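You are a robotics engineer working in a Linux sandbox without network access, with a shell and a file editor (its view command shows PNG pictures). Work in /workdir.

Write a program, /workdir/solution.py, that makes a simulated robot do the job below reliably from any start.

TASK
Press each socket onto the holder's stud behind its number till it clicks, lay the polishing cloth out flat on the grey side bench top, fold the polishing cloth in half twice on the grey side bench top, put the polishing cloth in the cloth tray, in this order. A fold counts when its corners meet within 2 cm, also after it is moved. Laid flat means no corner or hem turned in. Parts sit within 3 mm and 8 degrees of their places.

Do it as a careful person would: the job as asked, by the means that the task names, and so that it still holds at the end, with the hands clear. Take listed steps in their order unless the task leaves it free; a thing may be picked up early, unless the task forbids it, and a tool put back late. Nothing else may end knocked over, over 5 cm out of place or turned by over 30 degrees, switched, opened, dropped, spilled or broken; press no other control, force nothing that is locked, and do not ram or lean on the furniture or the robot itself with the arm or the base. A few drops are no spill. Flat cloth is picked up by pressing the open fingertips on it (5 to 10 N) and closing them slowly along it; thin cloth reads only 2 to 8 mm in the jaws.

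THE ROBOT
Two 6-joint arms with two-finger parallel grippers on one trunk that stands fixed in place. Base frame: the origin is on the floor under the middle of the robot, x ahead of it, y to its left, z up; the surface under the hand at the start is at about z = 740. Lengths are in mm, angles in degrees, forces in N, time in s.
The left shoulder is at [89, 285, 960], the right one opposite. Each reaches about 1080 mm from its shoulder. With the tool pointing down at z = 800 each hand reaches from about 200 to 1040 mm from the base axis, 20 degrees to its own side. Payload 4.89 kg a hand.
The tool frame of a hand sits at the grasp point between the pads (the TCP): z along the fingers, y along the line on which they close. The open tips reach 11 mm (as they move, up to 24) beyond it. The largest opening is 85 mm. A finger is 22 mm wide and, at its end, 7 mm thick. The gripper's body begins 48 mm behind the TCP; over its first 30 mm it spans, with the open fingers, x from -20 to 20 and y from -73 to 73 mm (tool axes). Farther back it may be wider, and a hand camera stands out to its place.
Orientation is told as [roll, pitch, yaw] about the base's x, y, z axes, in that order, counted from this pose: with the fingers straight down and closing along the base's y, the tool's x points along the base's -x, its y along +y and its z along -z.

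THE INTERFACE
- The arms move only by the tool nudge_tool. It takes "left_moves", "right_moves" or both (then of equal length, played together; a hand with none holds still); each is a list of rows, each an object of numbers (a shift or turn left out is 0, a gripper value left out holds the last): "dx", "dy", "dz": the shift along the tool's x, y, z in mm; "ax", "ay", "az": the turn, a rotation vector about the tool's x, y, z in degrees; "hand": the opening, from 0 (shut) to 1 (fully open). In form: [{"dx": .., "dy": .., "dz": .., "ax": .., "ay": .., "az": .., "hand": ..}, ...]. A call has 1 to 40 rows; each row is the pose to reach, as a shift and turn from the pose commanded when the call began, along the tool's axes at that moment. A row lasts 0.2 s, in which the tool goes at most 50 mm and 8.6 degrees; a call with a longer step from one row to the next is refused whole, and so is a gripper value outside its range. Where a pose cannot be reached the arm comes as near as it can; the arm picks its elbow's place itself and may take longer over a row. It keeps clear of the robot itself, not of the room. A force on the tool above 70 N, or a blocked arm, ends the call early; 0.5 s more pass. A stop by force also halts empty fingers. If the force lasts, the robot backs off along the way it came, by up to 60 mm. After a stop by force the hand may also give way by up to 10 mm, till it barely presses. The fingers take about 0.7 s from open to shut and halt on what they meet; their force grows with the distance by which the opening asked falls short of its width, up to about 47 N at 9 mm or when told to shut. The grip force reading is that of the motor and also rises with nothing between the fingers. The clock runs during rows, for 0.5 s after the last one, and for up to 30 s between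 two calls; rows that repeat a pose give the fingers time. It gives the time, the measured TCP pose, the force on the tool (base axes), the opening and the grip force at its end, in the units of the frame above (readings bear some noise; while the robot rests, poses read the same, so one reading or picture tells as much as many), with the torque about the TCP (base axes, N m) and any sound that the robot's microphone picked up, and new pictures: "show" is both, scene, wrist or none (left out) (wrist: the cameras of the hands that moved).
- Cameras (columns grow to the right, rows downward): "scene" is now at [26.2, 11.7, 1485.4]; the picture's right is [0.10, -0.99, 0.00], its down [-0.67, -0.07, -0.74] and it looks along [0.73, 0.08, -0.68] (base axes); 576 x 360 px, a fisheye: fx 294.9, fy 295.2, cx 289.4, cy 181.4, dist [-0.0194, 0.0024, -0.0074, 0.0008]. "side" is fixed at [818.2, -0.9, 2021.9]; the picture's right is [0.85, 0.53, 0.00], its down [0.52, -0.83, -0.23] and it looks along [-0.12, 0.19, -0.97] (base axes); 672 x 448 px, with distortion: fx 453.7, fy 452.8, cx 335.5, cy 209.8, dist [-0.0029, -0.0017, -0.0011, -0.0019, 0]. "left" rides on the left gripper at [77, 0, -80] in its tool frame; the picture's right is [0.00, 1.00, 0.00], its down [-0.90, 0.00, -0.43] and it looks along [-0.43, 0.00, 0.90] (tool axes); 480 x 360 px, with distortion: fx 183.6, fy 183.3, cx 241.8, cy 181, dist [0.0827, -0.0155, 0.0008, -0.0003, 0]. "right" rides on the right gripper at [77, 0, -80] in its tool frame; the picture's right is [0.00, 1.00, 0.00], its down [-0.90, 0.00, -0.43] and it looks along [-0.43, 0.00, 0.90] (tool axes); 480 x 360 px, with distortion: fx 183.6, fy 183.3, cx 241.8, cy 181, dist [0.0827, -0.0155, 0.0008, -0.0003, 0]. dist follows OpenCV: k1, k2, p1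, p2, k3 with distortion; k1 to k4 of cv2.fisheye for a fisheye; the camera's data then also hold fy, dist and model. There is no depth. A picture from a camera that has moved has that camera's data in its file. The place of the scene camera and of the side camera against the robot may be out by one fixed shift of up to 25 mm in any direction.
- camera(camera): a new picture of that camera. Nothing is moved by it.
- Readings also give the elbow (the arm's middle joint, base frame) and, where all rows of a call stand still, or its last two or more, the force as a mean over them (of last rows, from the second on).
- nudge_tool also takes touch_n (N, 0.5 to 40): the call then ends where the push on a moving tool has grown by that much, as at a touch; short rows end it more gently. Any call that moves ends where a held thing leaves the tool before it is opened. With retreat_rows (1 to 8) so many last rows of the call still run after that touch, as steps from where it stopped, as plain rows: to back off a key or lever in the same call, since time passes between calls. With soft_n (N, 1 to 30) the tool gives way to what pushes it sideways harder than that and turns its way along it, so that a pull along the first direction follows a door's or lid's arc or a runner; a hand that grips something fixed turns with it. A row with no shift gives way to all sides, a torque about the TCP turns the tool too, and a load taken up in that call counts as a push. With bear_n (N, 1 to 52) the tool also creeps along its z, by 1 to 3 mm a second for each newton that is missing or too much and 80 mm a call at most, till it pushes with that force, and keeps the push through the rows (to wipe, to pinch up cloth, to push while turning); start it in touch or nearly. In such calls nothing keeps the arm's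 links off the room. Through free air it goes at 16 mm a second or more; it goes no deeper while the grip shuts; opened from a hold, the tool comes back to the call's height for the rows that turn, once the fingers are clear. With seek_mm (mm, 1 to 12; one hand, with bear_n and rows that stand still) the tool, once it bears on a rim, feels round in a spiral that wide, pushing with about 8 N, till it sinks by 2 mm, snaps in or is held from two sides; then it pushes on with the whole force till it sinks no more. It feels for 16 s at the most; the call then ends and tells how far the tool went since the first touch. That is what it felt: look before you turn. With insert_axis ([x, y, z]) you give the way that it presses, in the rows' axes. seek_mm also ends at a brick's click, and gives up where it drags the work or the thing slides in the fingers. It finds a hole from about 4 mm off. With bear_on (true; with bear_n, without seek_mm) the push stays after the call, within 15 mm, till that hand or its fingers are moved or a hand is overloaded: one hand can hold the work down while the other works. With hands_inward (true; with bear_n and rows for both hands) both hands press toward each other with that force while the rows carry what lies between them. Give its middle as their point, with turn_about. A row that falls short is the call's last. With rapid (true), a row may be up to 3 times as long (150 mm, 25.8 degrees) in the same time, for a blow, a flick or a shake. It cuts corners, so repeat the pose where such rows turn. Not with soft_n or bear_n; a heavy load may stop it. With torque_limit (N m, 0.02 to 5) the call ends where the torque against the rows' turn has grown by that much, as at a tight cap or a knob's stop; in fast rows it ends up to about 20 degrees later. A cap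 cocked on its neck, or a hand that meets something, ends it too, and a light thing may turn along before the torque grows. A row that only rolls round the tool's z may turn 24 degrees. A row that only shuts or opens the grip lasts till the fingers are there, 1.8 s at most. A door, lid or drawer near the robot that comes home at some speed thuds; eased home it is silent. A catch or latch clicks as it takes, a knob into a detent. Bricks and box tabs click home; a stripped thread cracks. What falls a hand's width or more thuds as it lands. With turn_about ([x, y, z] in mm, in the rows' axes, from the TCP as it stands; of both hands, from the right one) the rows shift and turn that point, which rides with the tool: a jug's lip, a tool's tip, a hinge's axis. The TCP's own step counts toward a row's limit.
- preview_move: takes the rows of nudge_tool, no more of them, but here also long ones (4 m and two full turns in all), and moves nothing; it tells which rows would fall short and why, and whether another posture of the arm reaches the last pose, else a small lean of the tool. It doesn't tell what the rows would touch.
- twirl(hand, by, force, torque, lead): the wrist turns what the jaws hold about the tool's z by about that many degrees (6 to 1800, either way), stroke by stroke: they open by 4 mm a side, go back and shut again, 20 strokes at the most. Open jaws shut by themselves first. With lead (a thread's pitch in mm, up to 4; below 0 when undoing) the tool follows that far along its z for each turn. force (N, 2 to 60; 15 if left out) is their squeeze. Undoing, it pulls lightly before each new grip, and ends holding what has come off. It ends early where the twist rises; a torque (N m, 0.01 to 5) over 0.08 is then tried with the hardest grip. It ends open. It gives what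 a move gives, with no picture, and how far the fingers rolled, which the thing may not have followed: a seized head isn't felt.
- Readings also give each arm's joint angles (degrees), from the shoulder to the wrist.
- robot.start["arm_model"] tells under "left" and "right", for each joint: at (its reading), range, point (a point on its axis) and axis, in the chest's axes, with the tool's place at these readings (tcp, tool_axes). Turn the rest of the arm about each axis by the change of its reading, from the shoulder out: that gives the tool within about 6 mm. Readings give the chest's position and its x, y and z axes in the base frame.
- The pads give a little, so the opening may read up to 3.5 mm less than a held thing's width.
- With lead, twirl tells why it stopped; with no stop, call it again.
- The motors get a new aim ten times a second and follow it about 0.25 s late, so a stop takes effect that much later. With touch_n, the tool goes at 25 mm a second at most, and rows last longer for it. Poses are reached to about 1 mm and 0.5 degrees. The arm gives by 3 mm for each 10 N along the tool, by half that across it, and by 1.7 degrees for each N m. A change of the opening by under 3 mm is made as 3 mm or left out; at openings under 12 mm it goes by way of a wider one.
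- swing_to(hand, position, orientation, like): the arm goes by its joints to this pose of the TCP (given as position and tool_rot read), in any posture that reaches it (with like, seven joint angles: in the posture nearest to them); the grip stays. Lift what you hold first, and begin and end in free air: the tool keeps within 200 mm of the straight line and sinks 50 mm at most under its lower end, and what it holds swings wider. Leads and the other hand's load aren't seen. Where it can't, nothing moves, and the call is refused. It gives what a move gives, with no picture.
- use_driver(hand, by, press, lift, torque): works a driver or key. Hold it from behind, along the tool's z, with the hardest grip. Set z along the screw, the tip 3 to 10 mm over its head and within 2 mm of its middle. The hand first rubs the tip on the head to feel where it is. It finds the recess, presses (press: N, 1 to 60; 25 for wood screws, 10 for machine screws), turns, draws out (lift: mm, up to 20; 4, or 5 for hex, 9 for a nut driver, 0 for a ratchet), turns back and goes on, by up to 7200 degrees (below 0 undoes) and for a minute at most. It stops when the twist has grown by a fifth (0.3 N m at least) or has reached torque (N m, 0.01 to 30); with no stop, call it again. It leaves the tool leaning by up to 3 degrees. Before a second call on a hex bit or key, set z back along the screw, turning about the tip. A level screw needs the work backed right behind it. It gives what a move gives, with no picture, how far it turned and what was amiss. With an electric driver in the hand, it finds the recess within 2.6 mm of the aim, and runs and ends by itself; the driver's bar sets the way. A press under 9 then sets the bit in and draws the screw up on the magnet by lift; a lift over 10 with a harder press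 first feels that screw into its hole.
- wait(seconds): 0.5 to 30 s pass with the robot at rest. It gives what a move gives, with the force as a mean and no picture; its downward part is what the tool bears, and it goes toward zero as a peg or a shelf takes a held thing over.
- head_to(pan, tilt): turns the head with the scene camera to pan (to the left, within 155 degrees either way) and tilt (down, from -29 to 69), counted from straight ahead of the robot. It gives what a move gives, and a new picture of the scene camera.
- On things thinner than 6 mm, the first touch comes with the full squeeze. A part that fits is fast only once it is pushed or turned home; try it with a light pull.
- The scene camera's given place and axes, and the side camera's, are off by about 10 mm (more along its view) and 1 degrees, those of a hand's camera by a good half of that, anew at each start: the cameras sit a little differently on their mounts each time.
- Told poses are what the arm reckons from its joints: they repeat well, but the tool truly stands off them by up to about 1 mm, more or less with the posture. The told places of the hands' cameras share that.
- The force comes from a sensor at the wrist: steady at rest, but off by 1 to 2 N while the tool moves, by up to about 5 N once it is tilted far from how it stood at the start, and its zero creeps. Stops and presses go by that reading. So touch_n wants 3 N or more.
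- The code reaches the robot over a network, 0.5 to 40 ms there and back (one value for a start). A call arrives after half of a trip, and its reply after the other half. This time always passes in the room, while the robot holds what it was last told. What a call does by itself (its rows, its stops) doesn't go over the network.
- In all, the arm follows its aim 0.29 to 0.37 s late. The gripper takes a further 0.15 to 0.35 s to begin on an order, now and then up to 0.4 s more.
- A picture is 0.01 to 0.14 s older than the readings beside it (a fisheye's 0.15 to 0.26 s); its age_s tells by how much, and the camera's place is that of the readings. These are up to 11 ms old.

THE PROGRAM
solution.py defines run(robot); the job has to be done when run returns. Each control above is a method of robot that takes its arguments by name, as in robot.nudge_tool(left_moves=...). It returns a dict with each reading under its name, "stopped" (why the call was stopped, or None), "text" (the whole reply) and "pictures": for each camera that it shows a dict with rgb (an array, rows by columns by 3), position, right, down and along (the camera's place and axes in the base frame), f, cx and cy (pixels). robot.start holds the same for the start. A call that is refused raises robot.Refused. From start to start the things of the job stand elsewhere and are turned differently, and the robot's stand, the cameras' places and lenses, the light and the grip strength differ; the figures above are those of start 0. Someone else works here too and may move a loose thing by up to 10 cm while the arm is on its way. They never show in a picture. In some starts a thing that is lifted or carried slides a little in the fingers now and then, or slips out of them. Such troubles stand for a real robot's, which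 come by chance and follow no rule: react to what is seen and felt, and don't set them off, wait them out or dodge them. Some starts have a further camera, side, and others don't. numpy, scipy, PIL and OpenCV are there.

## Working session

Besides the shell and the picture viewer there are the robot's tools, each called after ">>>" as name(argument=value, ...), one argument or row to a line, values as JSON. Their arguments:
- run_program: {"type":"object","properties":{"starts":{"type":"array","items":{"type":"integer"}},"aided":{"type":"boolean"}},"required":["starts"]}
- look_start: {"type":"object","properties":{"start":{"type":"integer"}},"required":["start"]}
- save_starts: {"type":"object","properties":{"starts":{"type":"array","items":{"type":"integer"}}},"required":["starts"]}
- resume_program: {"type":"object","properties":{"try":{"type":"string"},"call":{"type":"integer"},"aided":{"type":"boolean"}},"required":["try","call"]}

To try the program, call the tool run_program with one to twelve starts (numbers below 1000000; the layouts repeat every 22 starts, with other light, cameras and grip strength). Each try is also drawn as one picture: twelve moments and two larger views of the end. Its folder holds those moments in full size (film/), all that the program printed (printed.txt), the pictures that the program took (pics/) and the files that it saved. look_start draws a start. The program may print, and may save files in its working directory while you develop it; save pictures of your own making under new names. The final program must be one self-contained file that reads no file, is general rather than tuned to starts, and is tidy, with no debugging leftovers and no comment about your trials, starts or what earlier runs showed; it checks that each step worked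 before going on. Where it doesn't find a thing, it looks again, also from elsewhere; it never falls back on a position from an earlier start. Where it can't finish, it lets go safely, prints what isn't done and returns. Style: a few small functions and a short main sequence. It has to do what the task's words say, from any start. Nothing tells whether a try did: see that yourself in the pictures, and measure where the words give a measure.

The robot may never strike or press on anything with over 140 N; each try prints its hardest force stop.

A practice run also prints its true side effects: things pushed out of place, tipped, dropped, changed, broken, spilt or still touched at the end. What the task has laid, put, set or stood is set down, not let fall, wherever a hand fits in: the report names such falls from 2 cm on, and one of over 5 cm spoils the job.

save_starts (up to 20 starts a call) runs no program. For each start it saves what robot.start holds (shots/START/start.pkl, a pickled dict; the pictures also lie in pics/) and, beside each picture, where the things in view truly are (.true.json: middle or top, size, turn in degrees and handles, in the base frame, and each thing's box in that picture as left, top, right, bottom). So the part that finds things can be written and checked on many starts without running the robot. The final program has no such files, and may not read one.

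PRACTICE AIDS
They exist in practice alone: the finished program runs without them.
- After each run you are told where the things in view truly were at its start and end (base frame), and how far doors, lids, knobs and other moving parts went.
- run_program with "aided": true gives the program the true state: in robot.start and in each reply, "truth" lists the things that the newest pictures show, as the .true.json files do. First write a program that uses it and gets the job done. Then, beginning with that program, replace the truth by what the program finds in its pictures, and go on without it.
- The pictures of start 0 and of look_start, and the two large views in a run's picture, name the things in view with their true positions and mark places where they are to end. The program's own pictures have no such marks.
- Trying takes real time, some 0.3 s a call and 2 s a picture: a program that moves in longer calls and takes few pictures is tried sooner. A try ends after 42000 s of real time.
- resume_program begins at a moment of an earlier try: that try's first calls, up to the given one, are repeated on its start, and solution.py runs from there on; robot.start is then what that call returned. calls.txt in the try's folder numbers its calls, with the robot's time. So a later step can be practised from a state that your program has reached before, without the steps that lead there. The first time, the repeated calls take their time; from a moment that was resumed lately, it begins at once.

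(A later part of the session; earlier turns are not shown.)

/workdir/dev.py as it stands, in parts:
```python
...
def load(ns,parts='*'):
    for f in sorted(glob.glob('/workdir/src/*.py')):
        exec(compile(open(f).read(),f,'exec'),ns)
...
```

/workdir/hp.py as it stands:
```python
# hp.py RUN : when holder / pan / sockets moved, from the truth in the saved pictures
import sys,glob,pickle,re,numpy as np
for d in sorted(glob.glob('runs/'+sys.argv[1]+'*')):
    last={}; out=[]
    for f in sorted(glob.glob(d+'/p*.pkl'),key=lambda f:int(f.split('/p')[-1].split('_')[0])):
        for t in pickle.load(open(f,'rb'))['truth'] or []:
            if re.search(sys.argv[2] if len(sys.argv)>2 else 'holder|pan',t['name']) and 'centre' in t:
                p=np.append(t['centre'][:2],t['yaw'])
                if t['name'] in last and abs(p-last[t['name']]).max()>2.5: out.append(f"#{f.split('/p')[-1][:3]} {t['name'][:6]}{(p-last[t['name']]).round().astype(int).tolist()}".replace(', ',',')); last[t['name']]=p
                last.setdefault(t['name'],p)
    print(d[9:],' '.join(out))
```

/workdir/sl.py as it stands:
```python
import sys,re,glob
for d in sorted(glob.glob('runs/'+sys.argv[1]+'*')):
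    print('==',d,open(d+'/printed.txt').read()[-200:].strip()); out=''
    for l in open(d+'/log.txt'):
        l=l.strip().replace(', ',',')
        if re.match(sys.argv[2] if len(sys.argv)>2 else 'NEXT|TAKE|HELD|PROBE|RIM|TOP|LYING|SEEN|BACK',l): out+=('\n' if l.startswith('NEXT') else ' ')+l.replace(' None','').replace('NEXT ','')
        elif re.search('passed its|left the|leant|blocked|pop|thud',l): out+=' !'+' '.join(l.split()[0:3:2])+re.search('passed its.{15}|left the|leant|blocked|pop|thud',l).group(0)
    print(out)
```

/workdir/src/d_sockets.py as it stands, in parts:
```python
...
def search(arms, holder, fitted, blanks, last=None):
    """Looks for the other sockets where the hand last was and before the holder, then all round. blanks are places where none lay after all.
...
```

>>> run_program(
  starts=[67,71,72,73,75,77,79,82],
  aided=true,
)

```text
start 67: the program ran to its end; ended at 1164 s after 620 calls; force stops 0; side effects: none; picture: runs/058_start67/film.png
truly, at the start (base frame, mm): ten millimetre socket middle [670.0, 499.0, 763.0], turned -90.0 degrees; eleven millimetre socket middle [730.0, 475.0, 763.0], turned -53.0 degrees; twelve millimetre socket middle [670.0, 353.0, 763.0], turned -16.0 degrees; thirteen millimetre socket middle [748.0, 382.0, 755.0], turned 107.0 degrees; fourteen millimetre socket middle [730.0, 572.0, 763.0], turned 58.0 degrees; fifteen millimetre socket middle [670.0, 402.0, 763.0], turned 95.0 degrees; seventeen millimetre socket middle [730.0, 426.0, 763.0], turned 132.0 degrees; nineteen millimetre socket middle [670.0, 450.0, 763.0], turned 169.0 degrees; twenty-one millimetre socket middle [730.0, 523.0, 763.0], turned -154.0 degrees; twenty-two millimetre socket middle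 [670.0, 547.0, 763.0], turned -117.0 degrees; twenty-four millimetre socket middle [730.0, 329.0, 763.0], turned -80.0 degrees; polishing cloth middle [800.0, 58.0, 760.0], its own corners [[809.0, 188.0, 741.0], [790.0, 68.0, 741.0], [742.0, -65.0, 741.0], [789.0, -46.0, 752.0]], 20% lying open; grey side bench top top [913.0, 145.0, 740.0], turned -90.0 degrees; cloth tray inside top [772.0, -231.0, 744.0], turned -77.0 degrees; draining pan middle [700.0, 450.0, 746.0], turned -90.0 degrees; cloth tray middle [772.0, -231.0, 757.0], turned -77.0 degrees
truly, at the end (base frame, mm): ten millimetre socket middle [910.0, 529.0, 771.0], turned -80.0 degrees; eleven millimetre socket middle [910.0, 487.0, 771.0], turned -59.0 degrees; twelve millimetre socket middle [910.0, 444.0, 771.0], turned -8.0 degrees; thirteen millimetre socket middle [910.0, 403.0, 771.0], turned 65.0 degrees; fourteen millimetre socket middle [910.0, 361.0, 771.0], turned 58.0 degrees; fifteen millimetre socket middle [910.0, 319.0, 771.0], turned 102.0 degrees; seventeen millimetre socket middle [848.0, 526.0, 771.0], turned 132.0 degrees; nineteen millimetre socket middle [848.0, 475.0, 771.0], turned 169.0 degrees; twenty-one millimetre socket middle [848.0, 424.0, 771.0], turned -154.0 degrees; twenty-two millimetre socket middle [848.0, 373.0, 771.0], turned -117.0 degrees; twenty-four millimetre socket middle [848.0, 322.0, 771.0], turned -35.0 degrees; polishing cloth middle [800.0, 58.0, 760.0], its own corners [[809.0, 188.0, 741.0], [790.0, 68.0, 741.0], [742.0, -65.0, 741.0], [789.0, -46.0, 752.0]], 20% lying open; grey side bench top top [913.0, 145.0, 740.0], turned -90.0 degrees; cloth tray inside top [772.0, -231.0, 744.0], turned -77.0 degrees; socket holder middle [870.0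, 424.0, 751.0], turned -90.0 degrees; draining pan middle [698.0, 448.0, 746.0], turned -90.0 degrees

start 71: the program ran to its end; ended at 1562 s after 874 calls; force stops 0; side effects: none; picture: runs/058_start71/film.png
truly, at the start (base frame, mm): ten millimetre socket middle [670.0, 499.0, 763.0], turned -90.0 degrees; eleven millimetre socket middle [730.0, 475.0, 763.0], turned -53.0 degrees; twelve millimetre socket middle [670.0, 353.0, 763.0], turned -16.0 degrees; thirteen millimetre socket middle [730.0, 378.0, 763.0], turned 21.0 degrees; fourteen millimetre socket middle [730.0, 572.0, 763.0], turned 58.0 degrees; fifteen millimetre socket middle [670.0, 402.0, 763.0], turned 95.0 degrees; seventeen millimetre socket middle [730.0, 426.0, 763.0], turned 132.0 degrees; nineteen millimetre socket middle [670.0, 450.0, 763.0], turned 169.0 degrees; twenty-one millimetre socket middle [730.0, 523.0, 763.0], turned -154.0 degrees; twenty-two millimetre socket middle [670.0, 547.0, 763.0], turned -117.0 degrees; twenty-four millimetre socket middle [730.0, 329.0, 763.0], turned -80.0 degrees; polishing cloth middle [800.0, 58.0, 760.0], its own corners [[809.0, 188.0, 741.0], [790.0, 68.0, 741.0], [742.0, -65.0, 741.0], [789.0, -46.0, 752.0]], 20% lying open; grey side bench top top [913.0, 145.0, 740.0], turned -90.0 degrees; cloth tray inside top [765.0, -205.0, 744.0], turned -98.0 degrees; draining pan middle [700.0, 450.0, 746.0], turned -90.0 degrees; cloth tray middle [765.0, -205.0, 757.0], turned -98.0 degrees
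truly, at the end (base frame, mm): ten millimetre socket middle [911.0, 530.0, 771.0], turned -90.0 degrees; eleven millimetre socket middle [911.0, 488.0, 771.0], turned 80.0 degrees; twelve millimetre socket middle [911.0, 446.0, 771.0], turned -15.0 degrees; thirteen millimetre socket middle [911.0, 404.0, 771.0], turned 22.0 degrees; fourteen millimetre socket middle [912.0, 362.0, 771.0], turned 169.0 degrees; fifteen millimetre socket middle [912.0, 320.0, 771.0], turned -80.0 degrees; seventeen millimetre socket middle [849.0, 527.0, 771.0], turned 133.0 degrees; nineteen millimetre socket middle [849.0, 476.0, 771.0], turned 169.0 degrees; twenty-one millimetre socket middle [849.0, 425.0, 771.0], turned -153.0 degrees; twenty-two millimetre socket middle [850.0, 374.0, 771.0], turned -116.0 degrees; twenty-four millimetre socket middle [850.0, 323.0, 771.0], turned -79.0 degrees; polishing cloth middle [800.0, 58.0, 760.0], its own corners [[809.0, 188.0, 741.0], [790.0, 68.0, 741.0], [742.0, -65.0, 741.0], [789.0, -46.0, 752.0]], 20% lying open; grey side bench top top [913.0, 145.0, 740.0], turned -90.0 degrees; cloth tray inside top [765.0, -205.0, 744.0], turned -98.0 degrees; socket holder middle [871.0, 425.0, 751.0], turned -90.0 degrees; draining pan middle [701.0, 450.0, 746.0], turned -90.0 degrees

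start 72: the program ran to its end; ended at 1006 s after 559 calls; force stops 0; side effects: none; picture: runs/058_start72/film.png
truly, at the start (base frame, mm): ten millimetre socket middle [570.0, 399.0, 763.0], turned -90.0 degrees; eleven millimetre socket middle [630.0, 375.0, 763.0], turned -53.0 degrees; twelve millimetre socket middle [570.0, 254.0, 763.0], turned -16.0 degrees; thirteen millimetre socket middle [630.0, 278.0, 763.0], turned 21.0 degrees; fourteen millimetre socket middle [630.0, 472.0, 763.0], turned 58.0 degrees; fifteen millimetre socket middle [570.0, 302.0, 763.0], turned 95.0 degrees; seventeen millimetre socket middle [630.0, 326.0, 763.0], turned 132.0 degrees; nineteen millimetre socket middle [570.0, 351.0, 763.0], turned 169.0 degrees; twenty-one millimetre socket middle [630.0, 423.0, 763.0], turned -154.0 degrees; twenty-two millimetre socket middle [570.0, 448.0, 763.0], turned -117.0 degrees; twenty-four millimetre socket middle [630.0, 229.0, 763.0], turned -80.0 degrees; polishing cloth middle [693.0, -36.0, 763.0], its own corners [[709.0, 88.0, 741.0], [689.0, -32.0, 741.0], [650.0, -165.0, 751.0], [619.0, -71.0, 773.0]], 18% lying open; grey side bench top top [813.0, 45.0, 740.0], turned -90.0 degrees; cloth tray inside top [679.0, -283.0, 744.0], turned -65.0 degrees; draining pan middle [600.0, 350.0, 746.0], turned -90.0 degrees; cloth tray middle [679.0, -283.0, 757.0], turned -65.0 degrees
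truly, at the end (base frame, mm): ten millimetre socket middle [810.0, 429.0, 771.0], turned -90.0 degrees; eleven millimetre socket middle [810.0, 387.0, 771.0], turned 166.0 degrees; twelve millimetre socket middle [810.0, 345.0, 771.0], turned -16.0 degrees; thirteen millimetre socket middle [810.0, 303.0, 771.0], turned 21.0 degrees; fourteen millimetre socket middle [810.0, 261.0, 771.0], turned 58.0 degrees; fifteen millimetre socket middle [810.0, 219.0, 771.0], turned -57.0 degrees; seventeen millimetre socket middle [748.0, 427.0, 771.0], turned 132.0 degrees; nineteen millimetre socket middle [748.0, 376.0, 771.0], turned 169.0 degrees; twenty-one millimetre socket middle [748.0, 325.0, 771.0], turned -154.0 degrees; twenty-two millimetre socket middle [748.0, 274.0, 771.0], turned -116.0 degrees; twenty-four millimetre socket middle [748.0, 223.0, 771.0], turned -81.0 degrees; polishing cloth middle [693.0, -36.0, 763.0], its own corners [[709.0, 88.0, 741.0], [689.0, -32.0, 741.0], [650.0, -165.0, 751.0], [619.0, -71.0, 773.0]], 18% lying open; grey side bench top top [813.0, 45.0, 740.0], turned -90.0 degrees; cloth tray inside top [679.0, -283.0, 744.0], turned -65.0 degrees; socket holder middle [770.0, 325.0, 751.0], turned -90.0 degrees; draining pan middle [605.0, 349.0, 746.0], turned -91.0 degrees

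start 73: the program ran to its end; ended at 1329 s after 634 calls; force stops 0; side effects: none; picture: runs/058_start73/film.png
truly, at the start (base frame, mm): ten millimetre socket middle [620.0, 449.0, 763.0], turned -90.0 degrees; eleven millimetre socket middle [680.0, 425.0, 763.0], turned -53.0 degrees; twelve millimetre socket middle [620.0, 303.0, 763.0], turned -16.0 degrees; thirteen millimetre socket middle [680.0, 328.0, 763.0], turned 21.0 degrees; fourteen millimetre socket middle [680.0, 522.0, 763.0], turned 58.0 degrees; fifteen millimetre socket middle [620.0, 352.0, 763.0], turned 95.0 degrees; seventeen millimetre socket middle [680.0, 376.0, 763.0], turned 132.0 degrees; nineteen millimetre socket middle [620.0, 400.0, 763.0], turned 169.0 degrees; twenty-one millimetre socket middle [680.0, 473.0, 763.0], turned -154.0 degrees; twenty-two millimetre socket middle [620.0, 497.0, 763.0], turned -117.0 degrees; twenty-four millimetre socket middle [680.0, 279.0, 763.0], turned -80.0 degrees; polishing cloth middle [750.0, 8.0, 760.0], its own corners [[759.0, 138.0, 741.0], [740.0, 18.0, 741.0], [692.0, -115.0, 741.0], [739.0, -96.0, 752.0]], 20% lying open; grey side bench top top [863.0, 95.0, 740.0], turned -90.0 degrees; cloth tray inside top [722.0, -279.0, 744.0], turned -103.0 degrees; cloth tray middle [722.0, -279.0, 757.0], turned -103.0 degrees; draining pan middle [650.0, 400.0, 746.0], turned -90.0 degrees
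truly, at the end (base frame, mm): ten millimetre socket middle [865.0, 502.0, 771.0], turned -76.0 degrees; eleven millimetre socket middle [874.0, 462.0, 771.0], turned -178.0 degrees; twelve millimetre socket middle [884.0, 421.0, 771.0], turned -2.0 degrees; thirteen millimetre socket middle [894.0, 380.0, 771.0], turned 32.0 degrees; fourteen millimetre socket middle [904.0, 339.0, 771.0], turned 72.0 degrees; fifteen millimetre socket middle [914.0, 298.0, 771.0], turned -65.0 degrees; seventeen millimetre socket middle [805.0, 485.0, 771.0], turned 142.0 degrees; nineteen millimetre socket middle [817.0, 435.0, 771.0], turned -158.0 degrees; twenty-one millimetre socket middle [829.0, 386.0, 771.0], turned 79.0 degrees; twenty-two millimetre socket middle [841.0, 336.0, 771.0], turned -88.0 degrees; twenty-four millimetre socket middle [853.0, 287.0, 771.0], turned -65.0 degrees; polishing cloth middle [750.0, 8.0, 760.0], its own corners [[759.0, 138.0, 741.0], [740.0, 18.0, 741.0], [692.0, -115.0, 741.0], [739.0, -96.0, 752.0]], 20% lying open; grey side bench top top [863.0, 95.0, 740.0], turned -90.0 degrees; cloth tray inside top [722.0, -279.0, 744.0], turned -103.0 degrees; socket holder middle [850.0, 391.0, 751.0], turned -76.0 degrees; draining pan middle [698.0, 380.0, 746.0], turned -74.0 degrees

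start 75: the program ran to its end; ended at 1051 s after 536 calls; force stops 0; side effects: none; picture: runs/058_start75/film.png
truly, at the start (base frame, mm): ten millimetre socket middle [620.0, 399.0, 763.0], turned -90.0 degrees; eleven millimetre socket middle [680.0, 375.0, 763.0], turned -53.0 degrees; twelve millimetre socket middle [620.0, 253.0, 763.0], turned -16.0 degrees; thirteen millimetre socket middle [680.0, 278.0, 763.0], turned 21.0 degrees; fourteen millimetre socket middle [680.0, 472.0, 763.0], turned 58.0 degrees; fifteen millimetre socket middle [620.0, 302.0, 763.0], turned 95.0 degrees; seventeen millimetre socket middle [680.0, 326.0, 763.0], turned 132.0 degrees; nineteen millimetre socket middle [620.0, 350.0, 763.0], turned 169.0 degrees; twenty-one millimetre socket middle [680.0, 423.0, 763.0], turned -154.0 degrees; twenty-two millimetre socket middle [620.0, 447.0, 763.0], turned -117.0 degrees; twenty-four millimetre socket middle [680.0, 229.0, 763.0], turned -80.0 degrees; polishing cloth middle [740.0, -29.0, 763.0], its own corners [[759.0, 88.0, 741.0], [738.0, -32.0, 741.0], [682.0, -153.0, 762.0], [704.0, 32.0, 745.0]], 22% lying open; grey side bench top top [863.0, 45.0, 740.0], turned -90.0 degrees; cloth tray inside top [712.0, -270.0, 744.0], turned -64.0 degrees; cloth tray middle [712.0, -270.0, 757.0], turned -64.0 degrees; draining pan middle [650.0, 350.0, 746.0], turned -90.0 degrees
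truly, at the end (base frame, mm): ten millimetre socket middle [858.0, 427.0, 771.0], turned -92.0 degrees; eleven millimetre socket middle [857.0, 385.0, 772.0], turned -170.0 degrees; twelve millimetre socket middle [857.0, 343.0, 771.0], turned -16.0 degrees; thirteen millimetre socket middle [856.0, 301.0, 771.0], turned 20.0 degrees; fourteen millimetre socket middle [855.0, 259.0, 771.0], turned 58.0 degrees; fifteen millimetre socket middle [854.0, 217.0, 771.0], turned -99.0 degrees; seventeen millimetre socket middle [796.0, 425.0, 771.0], turned 130.0 degrees; nineteen millimetre socket middle [795.0, 374.0, 771.0], turned 169.0 degrees; twenty-one millimetre socket middle [794.0, 323.0, 771.0], turned -155.0 degrees; twenty-two millimetre socket middle [793.0, 272.0, 771.0], turned -118.0 degrees; twenty-four millimetre socket middle [792.0, 221.0, 771.0], turned -80.0 degrees; polishing cloth middle [740.0, -29.0, 763.0], its own corners [[759.0, 88.0, 741.0], [738.0, -32.0, 741.0], [682.0, -153.0, 762.0], [704.0, 32.0, 745.0]], 22% lying open; grey side bench top top [863.0, 45.0, 740.0], turned -90.0 degrees; cloth tray inside top [712.0, -270.0, 744.0], turned -64.0 degrees; socket holder middle [816.0, 323.0, 751.0], turned -91.0 degrees; draining pan middle [650.0, 350.0, 746.0], turned -90.0 degrees

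start 77: the program ran to its end; ended at 617 s after 356 calls; force stops 0; side effects: none; picture: runs/058_start77/film.png
truly, at the start (base frame, mm): ten millimetre socket middle [620.0, 399.0, 763.0], turned -90.0 degrees; eleven millimetre socket middle [680.0, 375.0, 763.0], turned -53.0 degrees; twelve millimetre socket middle [620.0, 253.0, 763.0], turned -16.0 degrees; thirteen millimetre socket middle [680.0, 278.0, 763.0], turned 21.0 degrees; fourteen millimetre socket middle [680.0, 472.0, 763.0], turned 58.0 degrees; fifteen millimetre socket middle [620.0, 302.0, 763.0], turned 95.0 degrees; seventeen millimetre socket middle [680.0, 326.0, 763.0], turned 132.0 degrees; nineteen millimetre socket middle [620.0, 350.0, 763.0], turned 169.0 degrees; twenty-one millimetre socket middle [680.0, 423.0, 763.0], turned -154.0 degrees; twenty-two millimetre socket middle [620.0, 447.0, 763.0], turned -117.0 degrees; twenty-four millimetre socket middle [680.0, 229.0, 763.0], turned -80.0 degrees; polishing cloth middle [750.0, -42.0, 760.0], its own corners [[759.0, 88.0, 741.0], [740.0, -32.0, 741.0], [692.0, -165.0, 741.0], [741.0, -146.0, 751.0]], 20% lying open; grey side bench top top [863.0, 45.0, 740.0], turned -90.0 degrees; cloth tray inside top [685.0, -293.0, 744.0], turned -88.0 degrees; draining pan middle [650.0, 350.0, 746.0], turned -90.0 degrees; socket holder middle [820.0, 325.0, 751.0], turned -90.0 degrees
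truly, at the end (base frame, mm): ten millimetre socket middle [858.0, 429.0, 771.0], turned -90.0 degrees; eleven millimetre socket middle [859.0, 387.0, 771.0], turned -48.0 degrees; twelve millimetre socket middle [859.0, 345.0, 771.0], turned -15.0 degrees; thirteen millimetre socket middle [859.0, 303.0, 771.0], turned 21.0 degrees; fourteen millimetre socket middle [859.0, 261.0, 771.0], turned 58.0 degrees; fifteen millimetre socket middle [859.0, 219.0, 771.0], turned -94.0 degrees; seventeen millimetre socket middle [796.0, 426.0, 771.0], turned 86.0 degrees; nineteen millimetre socket middle [797.0, 375.0, 771.0], turned 169.0 degrees; twenty-one millimetre socket middle [797.0, 324.0, 771.0], turned -153.0 degrees; twenty-two millimetre socket middle [797.0, 273.0, 771.0], turned -117.0 degrees; twenty-four millimetre socket middle [797.0, 222.0, 771.0], turned -81.0 degrees; polishing cloth middle [750.0, -42.0, 760.0], its own corners [[759.0, 88.0, 741.0], [740.0, -32.0, 741.0], [692.0, -165.0, 741.0], [741.0, -146.0, 751.0]], 20% lying open; grey side bench top top [863.0, 45.0, 740.0], turned -90.0 degrees; cloth tray inside top [685.0, -293.0, 744.0], turned -88.0 degrees; socket holder middle [819.0, 324.0, 751.0], turned -90.0 degrees; draining pan middle [650.0, 350.0, 746.0], turned -90.0 degrees

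start 79: the program ran to its end; ended at 599 s after 356 calls; force stops 0; side effects: none; picture: runs/058_start79/film.png
truly, at the start (base frame, mm): ten millimetre socket middle [620.0, 399.0, 763.0], turned -90.0 degrees; eleven millimetre socket middle [680.0, 375.0, 763.0], turned -53.0 degrees; twelve millimetre socket middle [620.0, 253.0, 763.0], turned -16.0 degrees; thirteen millimetre socket middle [680.0, 278.0, 763.0], turned 21.0 degrees; fourteen millimetre socket middle [680.0, 472.0, 763.0], turned 58.0 degrees; fifteen millimetre socket middle [620.0, 302.0, 763.0], turned 95.0 degrees; seventeen millimetre socket middle [680.0, 326.0, 763.0], turned 132.0 degrees; nineteen millimetre socket middle [620.0, 350.0, 763.0], turned 169.0 degrees; twenty-one millimetre socket middle [680.0, 423.0, 763.0], turned -154.0 degrees; twenty-two millimetre socket middle [620.0, 447.0, 763.0], turned -117.0 degrees; twenty-four millimetre socket middle [680.0, 229.0, 763.0], turned -80.0 degrees; polishing cloth middle [742.0, -32.0, 763.0], its own corners [[759.0, 88.0, 741.0], [738.0, -32.0, 741.0], [693.0, -145.0, 769.0], [685.0, 11.0, 774.0]], 20% lying open; grey side bench top top [863.0, 45.0, 740.0], turned -90.0 degrees; cloth tray inside top [705.0, -267.0, 744.0], turned -100.0 degrees; cloth tray middle [705.0, -267.0, 757.0], turned -100.0 degrees; draining pan middle [650.0, 350.0, 746.0], turned -90.0 degrees
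truly, at the end (base frame, mm): ten millimetre socket middle [858.0, 429.0, 771.0], turned -90.0 degrees; eleven millimetre socket middle [858.0, 387.0, 771.0], turned -65.0 degrees; twelve millimetre socket middle [858.0, 345.0, 771.0], turned -16.0 degrees; thirteen millimetre socket middle [857.0, 303.0, 771.0], turned 20.0 degrees; fourteen millimetre socket middle [857.0, 261.0, 771.0], turned 58.0 degrees; fifteen millimetre socket middle [857.0, 219.0, 771.0], turned -80.0 degrees; seventeen millimetre socket middle [796.0, 427.0, 771.0], turned 131.0 degrees; nineteen millimetre socket middle [796.0, 376.0, 771.0], turned 169.0 degrees; twenty-one millimetre socket middle [795.0, 325.0, 771.0], turned -155.0 degrees; twenty-two millimetre socket middle [795.0, 274.0, 771.0], turned -118.0 degrees; twenty-four millimetre socket middle [795.0, 223.0, 771.0], turned -80.0 degrees; polishing cloth middle [742.0, -32.0, 763.0], its own corners [[759.0, 88.0, 741.0], [738.0, -32.0, 741.0], [693.0, -145.0, 769.0], [685.0, 11.0, 774.0]], 20% lying open; grey side bench top top [863.0, 45.0, 740.0], turned -90.0 degrees; cloth tray inside top [705.0, -267.0, 744.0], turned -100.0 degrees; socket holder middle [817.0, 324.0, 751.0], turned -90.0 degrees; draining pan middle [650.0, 350.0, 746.0], turned -90.0 degrees

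start 82: the program ran to its end; ended at 895 s after 452 calls; force stops 0; side effects: none; picture: runs/058_start82/film.png
truly, at the start (base frame, mm): ten millimetre socket middle [570.0, 499.0, 763.0], turned -90.0 degrees; eleven millimetre socket middle [630.0, 475.0, 763.0], turned -53.0 degrees; twelve millimetre socket middle [570.0, 354.0, 763.0], turned -16.0 degrees; thirteen millimetre socket middle [630.0, 378.0, 763.0], turned 21.0 degrees; fourteen millimetre socket middle [630.0, 572.0, 763.0], turned 58.0 degrees; fifteen millimetre socket middle [570.0, 402.0, 763.0], turned 95.0 degrees; seventeen millimetre socket middle [630.0, 426.0, 763.0], turned 132.0 degrees; nineteen millimetre socket middle [560.0, 446.0, 757.0], turned -75.0 degrees; twenty-one millimetre socket middle [630.0, 523.0, 763.0], turned -154.0 degrees; twenty-two millimetre socket middle [570.0, 548.0, 763.0], turned -117.0 degrees; twenty-four millimetre socket middle [630.0, 329.0, 763.0], turned -80.0 degrees; polishing cloth middle [698.0, 61.0, 762.0], its own corners [[709.0, 188.0, 741.0], [690.0, 68.0, 741.0], [638.0, -51.0, 749.0], [656.0, -25.0, 756.0]], 18% lying open; grey side bench top top [813.0, 145.0, 740.0], turned -90.0 degrees; cloth tray inside top [680.0, -194.0, 744.0], turned -110.0 degrees; draining pan middle [600.0, 450.0, 746.0], turned -90.0 degrees; cloth tray middle [680.0, -194.0, 757.0], turned -110.0 degrees
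truly, at the end (base frame, mm): ten millimetre socket middle [804.0, 526.0, 771.0], turned -89.0 degrees; eleven millimetre socket middle [805.0, 484.0, 771.0], turned -167.0 degrees; twelve millimetre socket middle [805.0, 442.0, 771.0], turned -14.0 degrees; thirteen millimetre socket middle [806.0, 400.0, 771.0], turned 22.0 degrees; fourteen millimetre socket middle [807.0, 358.0, 771.0], turned 58.0 degrees; fifteen millimetre socket middle [807.0, 316.0, 771.0], turned -79.0 degrees; seventeen millimetre socket middle [742.0, 522.0, 771.0], turned 67.0 degrees; nineteen millimetre socket middle [743.0, 471.0, 771.0], turned -110.0 degrees; twenty-one millimetre socket middle [744.0, 420.0, 771.0], turned -153.0 degrees; twenty-two millimetre socket middle [745.0, 369.0, 771.0], turned -116.0 degrees; twenty-four millimetre socket middle [745.0, 318.0, 771.0], turned -79.0 degrees; polishing cloth middle [698.0, 61.0, 762.0], its own corners [[709.0, 188.0, 741.0], [690.0, 68.0, 741.0], [638.0, -51.0, 749.0], [656.0, -25.0, 756.0]], 18% lying open; grey side bench top top [813.0, 145.0, 740.0], turned -90.0 degrees; cloth tray inside top [680.0, -194.0, 744.0], turned -110.0 degrees; socket holder middle [766.0, 420.0, 751.0], turned -89.0 degrees; draining pan middle [609.0, 451.0, 746.0], turned -91.0 degrees
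```

```bash
cd /workdir && python hp.py 058 2>&1 | cut -c1-260 | head -60
```

```text
start67 
start71 
start72 #499 draini[5,-1,-1]
start73 #128 draini[20,-6,7] #137 draini[31,-14,8] #137 socket[31,16,14] #552 draini[-3,0,1]
start75 #113 socket[-3,-1,0]
start77 
start79 #157 socket[-3,-1,0]
start82 #091 socket[-1,-3,0] #322 draini[9,1,-1] #377 socket[-3,-2,1]
```

```bash
cd /workdir && python sl.py 058_start75 'NEXT|PROBE|TOP|LYING|BACK|RIM' | cut -c1-330; python sl.py 058_start73 'NEXT|PROBE|TOP|LYING|BACK' | cut -c1-260
```

```text
== runs/058_start75 

13 [680.4,277.2,783.8] PROBE True 5.4 RIM 8 [-1.3,-0.5] 97.6 TOP True [-0.6,-0.4,-0.2] [-0.4,0.3,4.8]
14 [680.4,470.8,783.8] PROBE True 4.6 RIM 10 [-1.0,-0.6] 99.0 TOP True [-1.0,-0.0,-0.0] [-3.6,-0.8,4.1]
12 [620.6,253.1,783.8] PROBE True 5.9 RIM 7 [-1.1,-0.8] 98.8 TOP True [-1.2,-0.0,-0.1] [-4.2,-0.3,4.6]
10 [620.8,398.2,783.8] PROBE True 4.0 RIM 6 [-1.0,0.5] 97.6 TOP True [-1.4,-0.3,-0.0] [-3.6,0.3,5.5]
24 [680.7,228.5,783.8] PROBE True 4.6 RIM 10 [-0.6,-0.7] 95.4 TOP True [-0.9,-0.1,0.1] [-3.8,-1.1,4.3]
17 [680.4,325.6,783.8] PROBE True 4.8 RIM 5 [0.2,-0.1] 95.5 TOP True [-0.4,-0.2,-0.0] [-4.3,-0.3,4.2]
21 [680.8,422.7,783.8] PROBE True 5.1 RIM 5 [-1.3,-0.1] 97.0 TOP True [-0.2,-0.5,0.0] [-3.8,-0.4,4.4]
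19 [620.6,349.4,783.8] PROBE True 4.7 RIM 3 [-2.1,-1.9] 96.7 TOP True [-0.6,-0.1,-0.2] [-2.7,-0.1,1.0]
22 [620.6,446.4,783.8] PROBE True 3.7 RIM 7 [-1.4,-1.1] 92.6 TOP True [-0.9,-0.8,-0.1] [-3.5,-1.1,4.1] TOPPLED 11 TOPPLED 15
15 [739.8,421.6,783.8] PROBE False -0.5 BACK 21.6
15 [736.9,420.2,783.8] PROBE False -0.7 BACK 21.6
15 [735.1,420.1,783.8] PROBE False -0.7 BACK 21.6
15 [732.0,418.0,783.8] PROBE False -4.7 BACK 21.6
11 [743.0,414.4,756.8] 174 LYING 11 115.8 [743.1,414.5,756.8] 180
11 [661.7,348.1,756.8] 174 LYING 11 111.8 [663.1,349.5,756.8] 174
11 [654.2,394.5,783.8] PROBE True 5.2 RIM 0 [-1.3,-0.3] 98.4 TOP True [1.1,-0.8,0.4] [-1.4,-0.4,3.4]
15 [659.8,278.4,756.8] 228 LYING 15 117.6 [659.8,279.4,756.8] 228
15 [652.2,306.2,756.8] 186 LYING 15 118.0 [653.0,308.7,756.8] 180
15 [653.8,348.8,783.8] PROBE True 7.5 RIM 6 [-1.9,-1.1] 97.2 TOP True [-0.1,-0.4,-0.0] [-3.6,-0.8,5.0]
== runs/058_start73 

13 [680.5,327.6,782.5] PROBE False 5.9 TOP True [-1.7,0.4,-0.2] [-1.8,0.3,4.4]
14 [680.4,521.5,782.5] PROBE True 6.2 TOP True [0.2,-0.7,-0.1] [0.1,-0.4,6.3]
12 [619.8,303.4,782.5] PROBE True 5.5 TOP True [0.4,-0.1,-0.2] [0.2,-0.9,5.4]
10 [620.3,449.0,782.5] PROBE True 5.6 TOP True [0.3,-1.1,-0.4] [0.1,0.2,4.8]
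24 [680.4,279.0,782.5] PROBE False -4.2 BACK 31.7
17 [680.0,376.1,782.5]
21 [710.9,458.5,782.5] BACK 28.9 !#154 carryleft the
19 [672.1,373.2,782.5] PROBE True 4.2 TOP True [0.1,-0.5,-0.2] [0.4,-0.8,5.9]
22 [646.8,466.3,782.5] PROBE True 6.2 TOP True [0.6,-0.3,-0.3] [1.1,-1.2,6.1] TOPPLED 11 TOPPLED 15
15 [775.8,303.9,755.5] 264 LYING 15 116.8 [775.7,303.8,755.5] 264
24 [678.3,279.8,782.5] PROBE True 3.9 TOP True [-0.8,-0.5,0.1] [-0.2,-0.8,6.5]
15 [623.1,303.4,755.5] 180 LYING 15 114.3 [620.1,303.0,755.5] 180
15 [653.7,359.8,755.5] 174 LYING 15 118.6 [655.8,360.5,755.5] 174
15 [654.1,401.4,782.5] PROBE True 4.9 TOP True [-0.7,0.9,0.1] [0.1,-0.2,6.3]
21 [741.3,389.2,758.7] 348 LYING 21 132.1 [739.3,390.5,758.7] 342
21 [728.7,338.9,758.7] 258 LYING 21 123.6 [730.1,346.7,758.7] 258
21 [651.8,361.1,758.7] 180 LYING 21 117.1 [656.0,362.4,758.7] 180
21 [652.0,403.9,782.5]
21 [671.7,482.9,782.5] PROBE True 4.6 TOP True [0.5,-0.5,-0.3] [0.3,-0.9,5.7]
11 [605.0,484.4,755.5] 198 LYING 11 97.0 [611.1,485.3,755.5] 204
11 [651.3,358.8,755.5] 204 LYING 11 108.0 [651.3,358.7,755.5] 204
11 [653.2,402.4,782.5] PROBE True 5.4 TOP True [0.4,-1.5,-0.2] [-0.3,-0.2,5.3]
17 [762.2,259.4,756.4] 336 LYING 17 142.5 [761.4,260.6,756.4] 336
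17 [658.4,358.5,756.4] 246 LYING 17 143.2 [658.7,359.2,756.4] 246
17 [652.4,362.3,756.4] 180 LYING 17 135.8 [652.8,362.5,756.4] 180
17 [653.0,399.9,782.5] PROBE True 5.2 TOP True [0.8,0.2,-0.2] [-0.1,-1.3,4.7]
```

```bash
cd /workdir && awk '/^#11[0-9] /,/^#160 /' runs/058_start73/log.txt | cut -c1-330 | grep -v "CLOTH" | head -70
```

```text
#110 nudge_ let_go t=201.0 (2s) L[862.3,473.4,791.0] r[-2,28,-91] F[1.3,0.3,1.0] g32.8/0 
#111 nudge_ let_go t=202.2 (1s) L[862.5,473.6,855.2] r[-2,28,-91] F[0.5,-0.3,0.6] g32.8/0 
#112 nudge_ travel t=203.6 (1s) L[862.5,378.6,856.9] r[0,28,-90] F[1.7,0.0,1.4] g5.7/0 
#113 camera look t=None (1s) camera=left 
RIM 5 [0.2, -0.3] 96.8
#114 nudge_ press_home t=205.4 (1s) L[862.7,477.7,832.0] r[0,28,-90] F[1.0,0.1,1.2] g5.7/0 
#115 nudge_ press_home t=209.0 (4s) L[862.7,476.4,816.2] r[1,29,-90] F[0.1,0.2,4.8] g5.7/0 touch_n=40 heard: snap | stopped in row 15 (left hand): the force on the tool changed by as much as was asked; the commanded pose now lies on the row's line, as far along as the tool got
TOP True [0.3, -1.1, -0.4] [0.1, 0.2, 4.8]
#116 nudge_ press_home t=210.0 (1s) L[862.1,478.7,869.7] r[0,28,-90] F[1.0,0.1,0.2] g5.7/0 
NEXT 24 [680.4, 279.0, 782.5] None
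#117 nudge_ travel t=212.2 (1s) L[734.9,194.8,856.5] r[0,28,-90] F[0.8,1.0,1.4] g44.5/0 
#118 camera look t=None (1s) camera=left 
#119 nudge_ travel t=213.9 (1s) L[609.9,273.9,840.7] r[0,28,-90] F[0.8,0.1,1.5] g44.5/0 
#120 camera look t=None (0s) camera=left 
#121 nudge_ travel t=215.2 (1s) L[680.2,274.3,840.3] r[0,28,-90] F[1.0,0.2,1.5] g44.5/0 
#122 camera look t=None (0s) camera=left 
TAKE [679.9, 278.8, 782.5] [679.9, 279.0, 782.5] 96.3 97.4 0
#123 nudge_ grip_at t=219.2 (2s) L[679.2,274.3,814.5] r[0,28,-90] F[0.9,0.8,1.1] g44.5/0 
#124 nudge_ grip_at t=221.4 (1s) L[679.3,274.2,778.0] r[0,28,-90] F[1.0,-0.1,1.3] g44.5/0 touch_n=6 
#125 nudge_ grip_at t=223.2 (3s) L[679.3,274.2,779.1] r[0,28,-90] F[0.9,-0.3,2.0] g31.7/46 
#126 camera look t=None (1s) camera=left 
INHAND [-0.2, -0.5, -0.1] 95.2
#127 nudge_ carry t=225.1 (4s) L[738.8,269.5,803.3] r[0,28,-91] F[-2.0,0.6,1.1] g32.0/46 
#128 camera look t=None (1s) camera=left 
HELD [-0.5, 0.1, -0.3] 13.7
#129 nudge_ carry t=226.9 (7s) L[796.9,268.9,803.5] r[-1,28,-91] F[-6.2,0.2,2.3] g32.0/46 
#130 nudge_ feel_for_stud t=228.1 (3s) L[796.8,268.8,803.5] r[-1,28,-91] F[-4.1,0.4,1.4] g32.0/45 touch_n=4 stopped in row 3 (left hand): the force on the tool changed by as much as was asked; the commanded pose now lies on the row's line, as far along as the tool got
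#131 nudge_ feel_for_stud t=243.1 (38s) L[787.8,264.8,801.3] r[1,28,-87] F[4.1,-3.3,9.5] g31.7/46 bear_n=15 seek_mm=4 insert_axis=[-0.46947156278589086, 0.015409560253395127, 0.8828131156638821] the left tool went since the first touch: [-9.4, -4.0, -2.2]
PROBE False -4.2
BACK 31.7
#132 nudge_ carry t=245.1 (5s) L[676.9,276.5,801.3] r[-1,28,-90] F[2.5,-0.9,1.5] g31.7/46 
#133 nudge_ set_down t=246.2 (2s) L[677.0,276.5,801.4] r[-1,28,-90] F[1.9,-0.2,1.6] g31.7/45 touch_n=4 stopped in row 3 (left hand): the force on the tool changed by as much as was asked; the commanded pose now lies on the row's line, as far along as the tool got
#134 nudge_ let_go t=247.4 (1s) L[677.0,276.4,801.4] r[-1,28,-90] F[1.3,-0.3,1.3] g42.9/0 
#135 nudge_ let_go t=248.7 (1s) L[677.0,276.5,866.2] r[-1,28,-90] F[1.3,-0.1,1.2] g42.9/0 
NEXT 17 [680.0, 376.1, 782.5] None
#136 nudge_ travel t=249.9 (1s) L[735.4,291.0,856.8] r[0,28,-90] F[0.0,-0.8,1.6] g35.9/0 
#137 camera look t=None (1s) camera=left 
#138 nudge_ travel t=251.6 (1s) L[609.8,370.6,841.7] r[0,28,-90] F[1.6,0.0,1.2] g35.9/0 
#139 camera look t=None (0s) camera=left 
#140 nudge_ travel t=252.8 (1s) L[679.6,370.1,841.3] r[0,28,-90] F[1.1,0.1,0.4] g35.9/0 
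#141 camera look t=None (1s) camera=left 
TAKE [671.7, 372.8, 782.5] [671.7, 372.8, 782.5] -86.3 -97.0 0
NEXT 21 [710.9, 458.5, 782.5] None
#142 nudge_ travel t=256.4 (2s) L[766.2,373.3,857.5] r[0,28,-90] F[1.0,-0.2,1.3] g40.8/0 
#143 camera look t=None (1s) camera=left 
#144 nudge_ travel t=258.1 (1s) L[640.9,452.9,851.9] r[0,28,-90] F[1.3,0.1,1.2] g40.8/0 
#145 camera look t=None (0s) camera=left 
#146 nudge_ travel t=259.3 (1s) L[711.2,452.4,851.8] r[0,28,-90] F[1.0,-0.6,1.3] g40.8/0 
#147 camera look t=None (0s) camera=left 
TAKE [710.8, 458.8, 782.5] [710.8, 459.2, 782.5] 98.1 98.0 0
#148 nudge_ grip_at t=262.7 (2s) L[711.6,453.4,815.9] r[0,28,-90] F[1.4,-0.5,2.5] g40.8/0 
#149 nudge_ grip_at t=264.9 (1s) L[711.3,453.3,779.9] r[0,28,-90] F[1.3,-0.5,1.5] g40.8/0 touch_n=6 
#150 nudge_ grip_at t=266.1 (2s) L[711.3,453.3,779.8] r[0,28,-90] F[1.5,0.1,1.7] g28.3/46 
#151 camera look t=None (1s) camera=left 
INHAND [-0.2, 0.4, -0.1] 95.7
#152 nudge_ carry t=268.8 (4s) L[741.1,368.7,804.6] r[0,28,-90] F[1.4,-0.1,0.1] g28.9/46 
#153 camera look t=None (0s) camera=left 
HELD [-4.2, -0.2, -2.3] 0.8
BACK 28.9
#154 nudge_ carry t=270.4 (2s) L[763.5,396.7,806.7] r[0,28,-90] F[0.6,-0.2,1.4] g0.0/29 stopped in row 5 (left hand): the held thing left the tool; the commanded pose is now the measured one
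#155 nudge_ set_down t=272.1 (3s) L[763.7,397.1,796.7] r[0,28,-90] F[1.1,-0.1,1.2] g0.0/29 touch_n=4 stopped in row 6 (left hand): the force on the tool changed by as much as was asked; the commanded pose now lies on the row's line, as far along as the tool got
#156 nudge_ let_go t=273.4 (1s) L[763.5,396.9,861.7] r[0,28,-90] F[1.6,-0.4,0.9] g0.0/29 
NEXT 19 [672.1, 373.2, 782.5] None
#157 nudge_ travel t=274.8 (1s) L[727.3,287.7,858.3] r[0,28,-90] F[0.7,0.1,1.5] g38.0/0 
#158 camera look t=None (0s) camera=left 
#159 nudge_ travel t=276.5 (1s) L[601.7,367.5,841.8] r[0,28,-90] F[2.1,-0.2,1.5] g38.0/0 
#160 camera look t=None (0s) camera=left 
```

```bash
cd /workdir && cat > tr.py <<'E'
import sys,glob,pickle,re
d=glob.glob('runs/'+sys.argv[1])[0]; a,b=int(sys.argv[2]),int(sys.argv[3]); names=sys.argv[4:]
for f in sorted(glob.glob(d+'/p*_left.pkl')):
    n=int(re.search(r'/p(\d+)_',f).group(1))
    if a<=n<=b:
        T=pickle.load(open(f,'rb'))['truth'] or []
        print(n,[(t['name'][:11],[int(x) for x in t['centre']],int(t['yaw']),t['tilt']) for t in T if any(t['name'].startswith(k) for k in names)])
E
python tr.py 058_start73 105 160 twenty-four seventeen twenty-one draining socket
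```

```text
106 [('seventeen m', [680, 376, 763], 132, 0), ('twenty-one ', [680, 473, 763], -154, 0), ('twenty-four', [680, 279, 763], -80, 0), ('socket hold', [821, 374, 751], -90, 0), ('draining pa', [650, 400, 746], -90, 0)]
113 [('seventeen m', [680, 376, 763], 132, 0), ('twenty-one ', [680, 473, 763], -154, 0), ('twenty-four', [680, 279, 763], -80, 0), ('socket hold', [821, 374, 751], -90, 0), ('draining pa', [650, 400, 746], -90, 0)]
118 [('seventeen m', [680, 376, 763], 132, 0), ('twenty-one ', [680, 473, 763], -154, 0), ('twenty-four', [680, 279, 763], -80, 0), ('socket hold', [821, 374, 751], -90, 0), ('draining pa', [650, 400, 746], -90, 0)]
120 [('seventeen m', [680, 376, 763], 132, 0), ('twenty-one ', [680, 473, 763], -154, 0), ('twenty-four', [680, 279, 763], -80, 0), ('draining pa', [650, 400, 746], -90, 0), ('socket hold', [821, 374, 751], -90, 0)]
122 [('seventeen m', [680, 376, 763], 132, 0), ('twenty-one ', [680, 473, 763], -154, 0), ('twenty-four', [680, 279, 763], -80, 0), ('draining pa', [650, 400, 746], -90, 0), ('socket hold', [821, 374, 751], -90, 0)]
126 [('seventeen m', [680, 376, 763], 132, 0), ('twenty-one ', [680, 473, 763], -154, 0), ('twenty-four', [680, 279, 763], -80, 0), ('draining pa', [650, 400, 746], -90, 0), ('socket hold', [821, 374, 751], -90, 0)]
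128 [('seventeen m', [702, 374, 763], 139, 0), ('twenty-one ', [691, 470, 763], -147, 0), ('twenty-four', [737, 273, 765], -79, 6), ('socket hold', [821, 374, 751], -90, 0), ('draining pa', [670, 394, 746], -83, 0)]
137 [('seventeen m', [736, 365, 763], 147, 0), ('twenty-one ', [711, 459, 763], -139, 0), ('twenty-four', [676, 280, 763], -79, 0), ('draining pa', [701, 380, 746], -75, 0), ('socket hold', [851, 391, 751], -76, 0)]
139 [('seventeen m', [736, 365, 763], 147, 0), ('twenty-one ', [711, 459, 763], -139, 0), ('twenty-four', [676, 280, 763], -79, 0), ('draining pa', [701, 380, 746], -75, 0), ('socket hold', [851, 391, 751], -76, 0)]
141 [('seventeen m', [736, 365, 763], 147, 0), ('twenty-one ', [711, 459, 763], -139, 0), ('twenty-four', [676, 280, 763], -79, 0), ('draining pa', [701, 380, 746], -75, 0), ('socket hold', [851, 391, 751], -76, 0)]
143 [('seventeen m', [736, 365, 763], 147, 0), ('twenty-one ', [711, 459, 763], -139, 0), ('twenty-four', [676, 280, 763], -79, 0), ('draining pa', [701, 380, 746], -75, 0), ('socket hold', [851, 391, 751], -76, 0)]
145 [('seventeen m', [736, 365, 763], 147, 0), ('twenty-one ', [711, 459, 763], -139, 0), ('twenty-four', [676, 280, 763], -79, 0), ('draining pa', [701, 380, 746], -75, 0), ('socket hold', [851, 391, 751], -76, 0)]
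147 [('seventeen m', [736, 365, 763], 147, 0), ('twenty-one ', [711, 459, 763], -139, 0), ('twenty-four', [676, 280, 763], -79, 0), ('draining pa', [701, 380, 746], -75, 0), ('socket hold', [851, 391, 751], -76, 0)]
151 [('seventeen m', [736, 365, 763], 147, 0), ('twenty-one ', [711, 459, 763], -139, 0), ('twenty-four', [676, 280, 763], -79, 0), ('draining pa', [701, 380, 746], -75, 0), ('socket hold', [851, 391, 751], -76, 0)]
153 [('seventeen m', [731, 357, 763], 164, 0), ('twenty-one ', [740, 383, 770], -135, 6), ('twenty-four', [676, 280, 763], -79, 0), ('draining pa', [701, 380, 746], -75, 0), ('socket hold', [851, 391, 751], -76, 0)]
158 [('seventeen m', [731, 357, 763], 164, 0), ('twenty-one ', [743, 418, 762], 109, 77), ('twenty-four', [676, 280, 763], -79, 0), ('draining pa', [701, 381, 746], -75, 0), ('socket hold', [851, 391, 751], -76, 0)]
160 [('seventeen m', [731, 357, 763], 164, 0), ('twenty-one ', [743, 418, 762], 109, 77), ('twenty-four', [676, 280, 763], -79, 0), ('draining pa', [701, 381, 746], -75, 0), ('socket hold', [851, 391, 751], -76, 0)]
```

```bash
cd /workdir && python - <<'E'
import glob,re,numpy as np
for key in ('HELD','INHAND'):
    V=[]
    for f in sorted(glob.glob('runs/058_*/log.txt')):
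        cur=None
        for l in open(f):
            if l.startswith('NEXT'): cur=l.split()[1]
            if l.startswith(key):
                v=[float(x) for x in re.findall(r'-?\d+\.?\d*',l)]
                V.append((v[3],round(float(np.linalg.norm(v[:3])),1),f[9:16],cur))
    V.sort(); print(key,len(V),V[:14])
F=[]
for f in sorted(glob.glob('runs/058_*/log.txt')):
    prev=None
    for l in open(f):
        m=re.search(r'^#\d+ nudge_ (\w+).* F\[(.*?)\]',l)
        if m:
            v=np.array(eval(m.group(2)))
            if m.group(1)=='carry': F.append((round(float(np.linalg.norm((v-prev)[:2])),1),f[9:16],l.split()[0]))
            prev=v
F.sort(); print(len(F),F[-12:])
E
```

```text
HELD 108 [(0.8, 4.8, 'start73', '21'), (13.7, 0.6, 'start73', '24'), (66.1, 0.2, 'start75', '15'), (72.3, 0.0, 'start75', '15'), (75.9, 0.1, 'start75', '15'), (77.3, 0.2, 'start75', '15'), (84.5, 0.3, 'start73', '24'), (92.1, 0.4, 'start79', '17'), (93.1, 0.2, 'start75', '19'), (93.2, 0.3, 'start77', '21'), (93.8, 0.4, 'start67', '17'), (94.1, 0.3, 'start77', '15'), (94.2, 0.5, 'start73', '17'), (94.5, 0.2, 'start79', '19')]
INHAND 115 [(-25.0, 2.2, 'start82', '17'), (62.4, 0.7, 'start77', '17'), (74.7, 0.9, 'start75', '15'), (74.7, 1.0, 'start75', '15'), (76.6, 0.9, 'start75', '15'), (88.7, 0.3, 'start75', '15'), (92.8, 1.1, 'start77', '19'), (94.0, 1.1, 'start71', '24'), (94.2, 0.8, 'start79', '17'), (94.5, 0.4, 'start79', '19'), (94.5, 0.8, 'start75', '12'), (94.7, 0.4, 'start73', '24'), (95.0, 0.4, 'start75', '24'), (95.2, 0.5, 'start73', '24')]
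213 [(1.3, 'start75', '#374'), (1.3, 'start75', '#85'), (1.4, 'start73', '#529'), (1.4, 'start82', '#371'), (1.6, 'start73', '#39'), (2.1, 'start82', '#149'), (2.7, 'start75', '#278'), (2.7, 'start75', '#311'), (2.9, 'start73', '#132'), (3.0, 'start73', '#127'), (3.0, 'start75', '#344'), (4.2, 'start73', '#129')]
```

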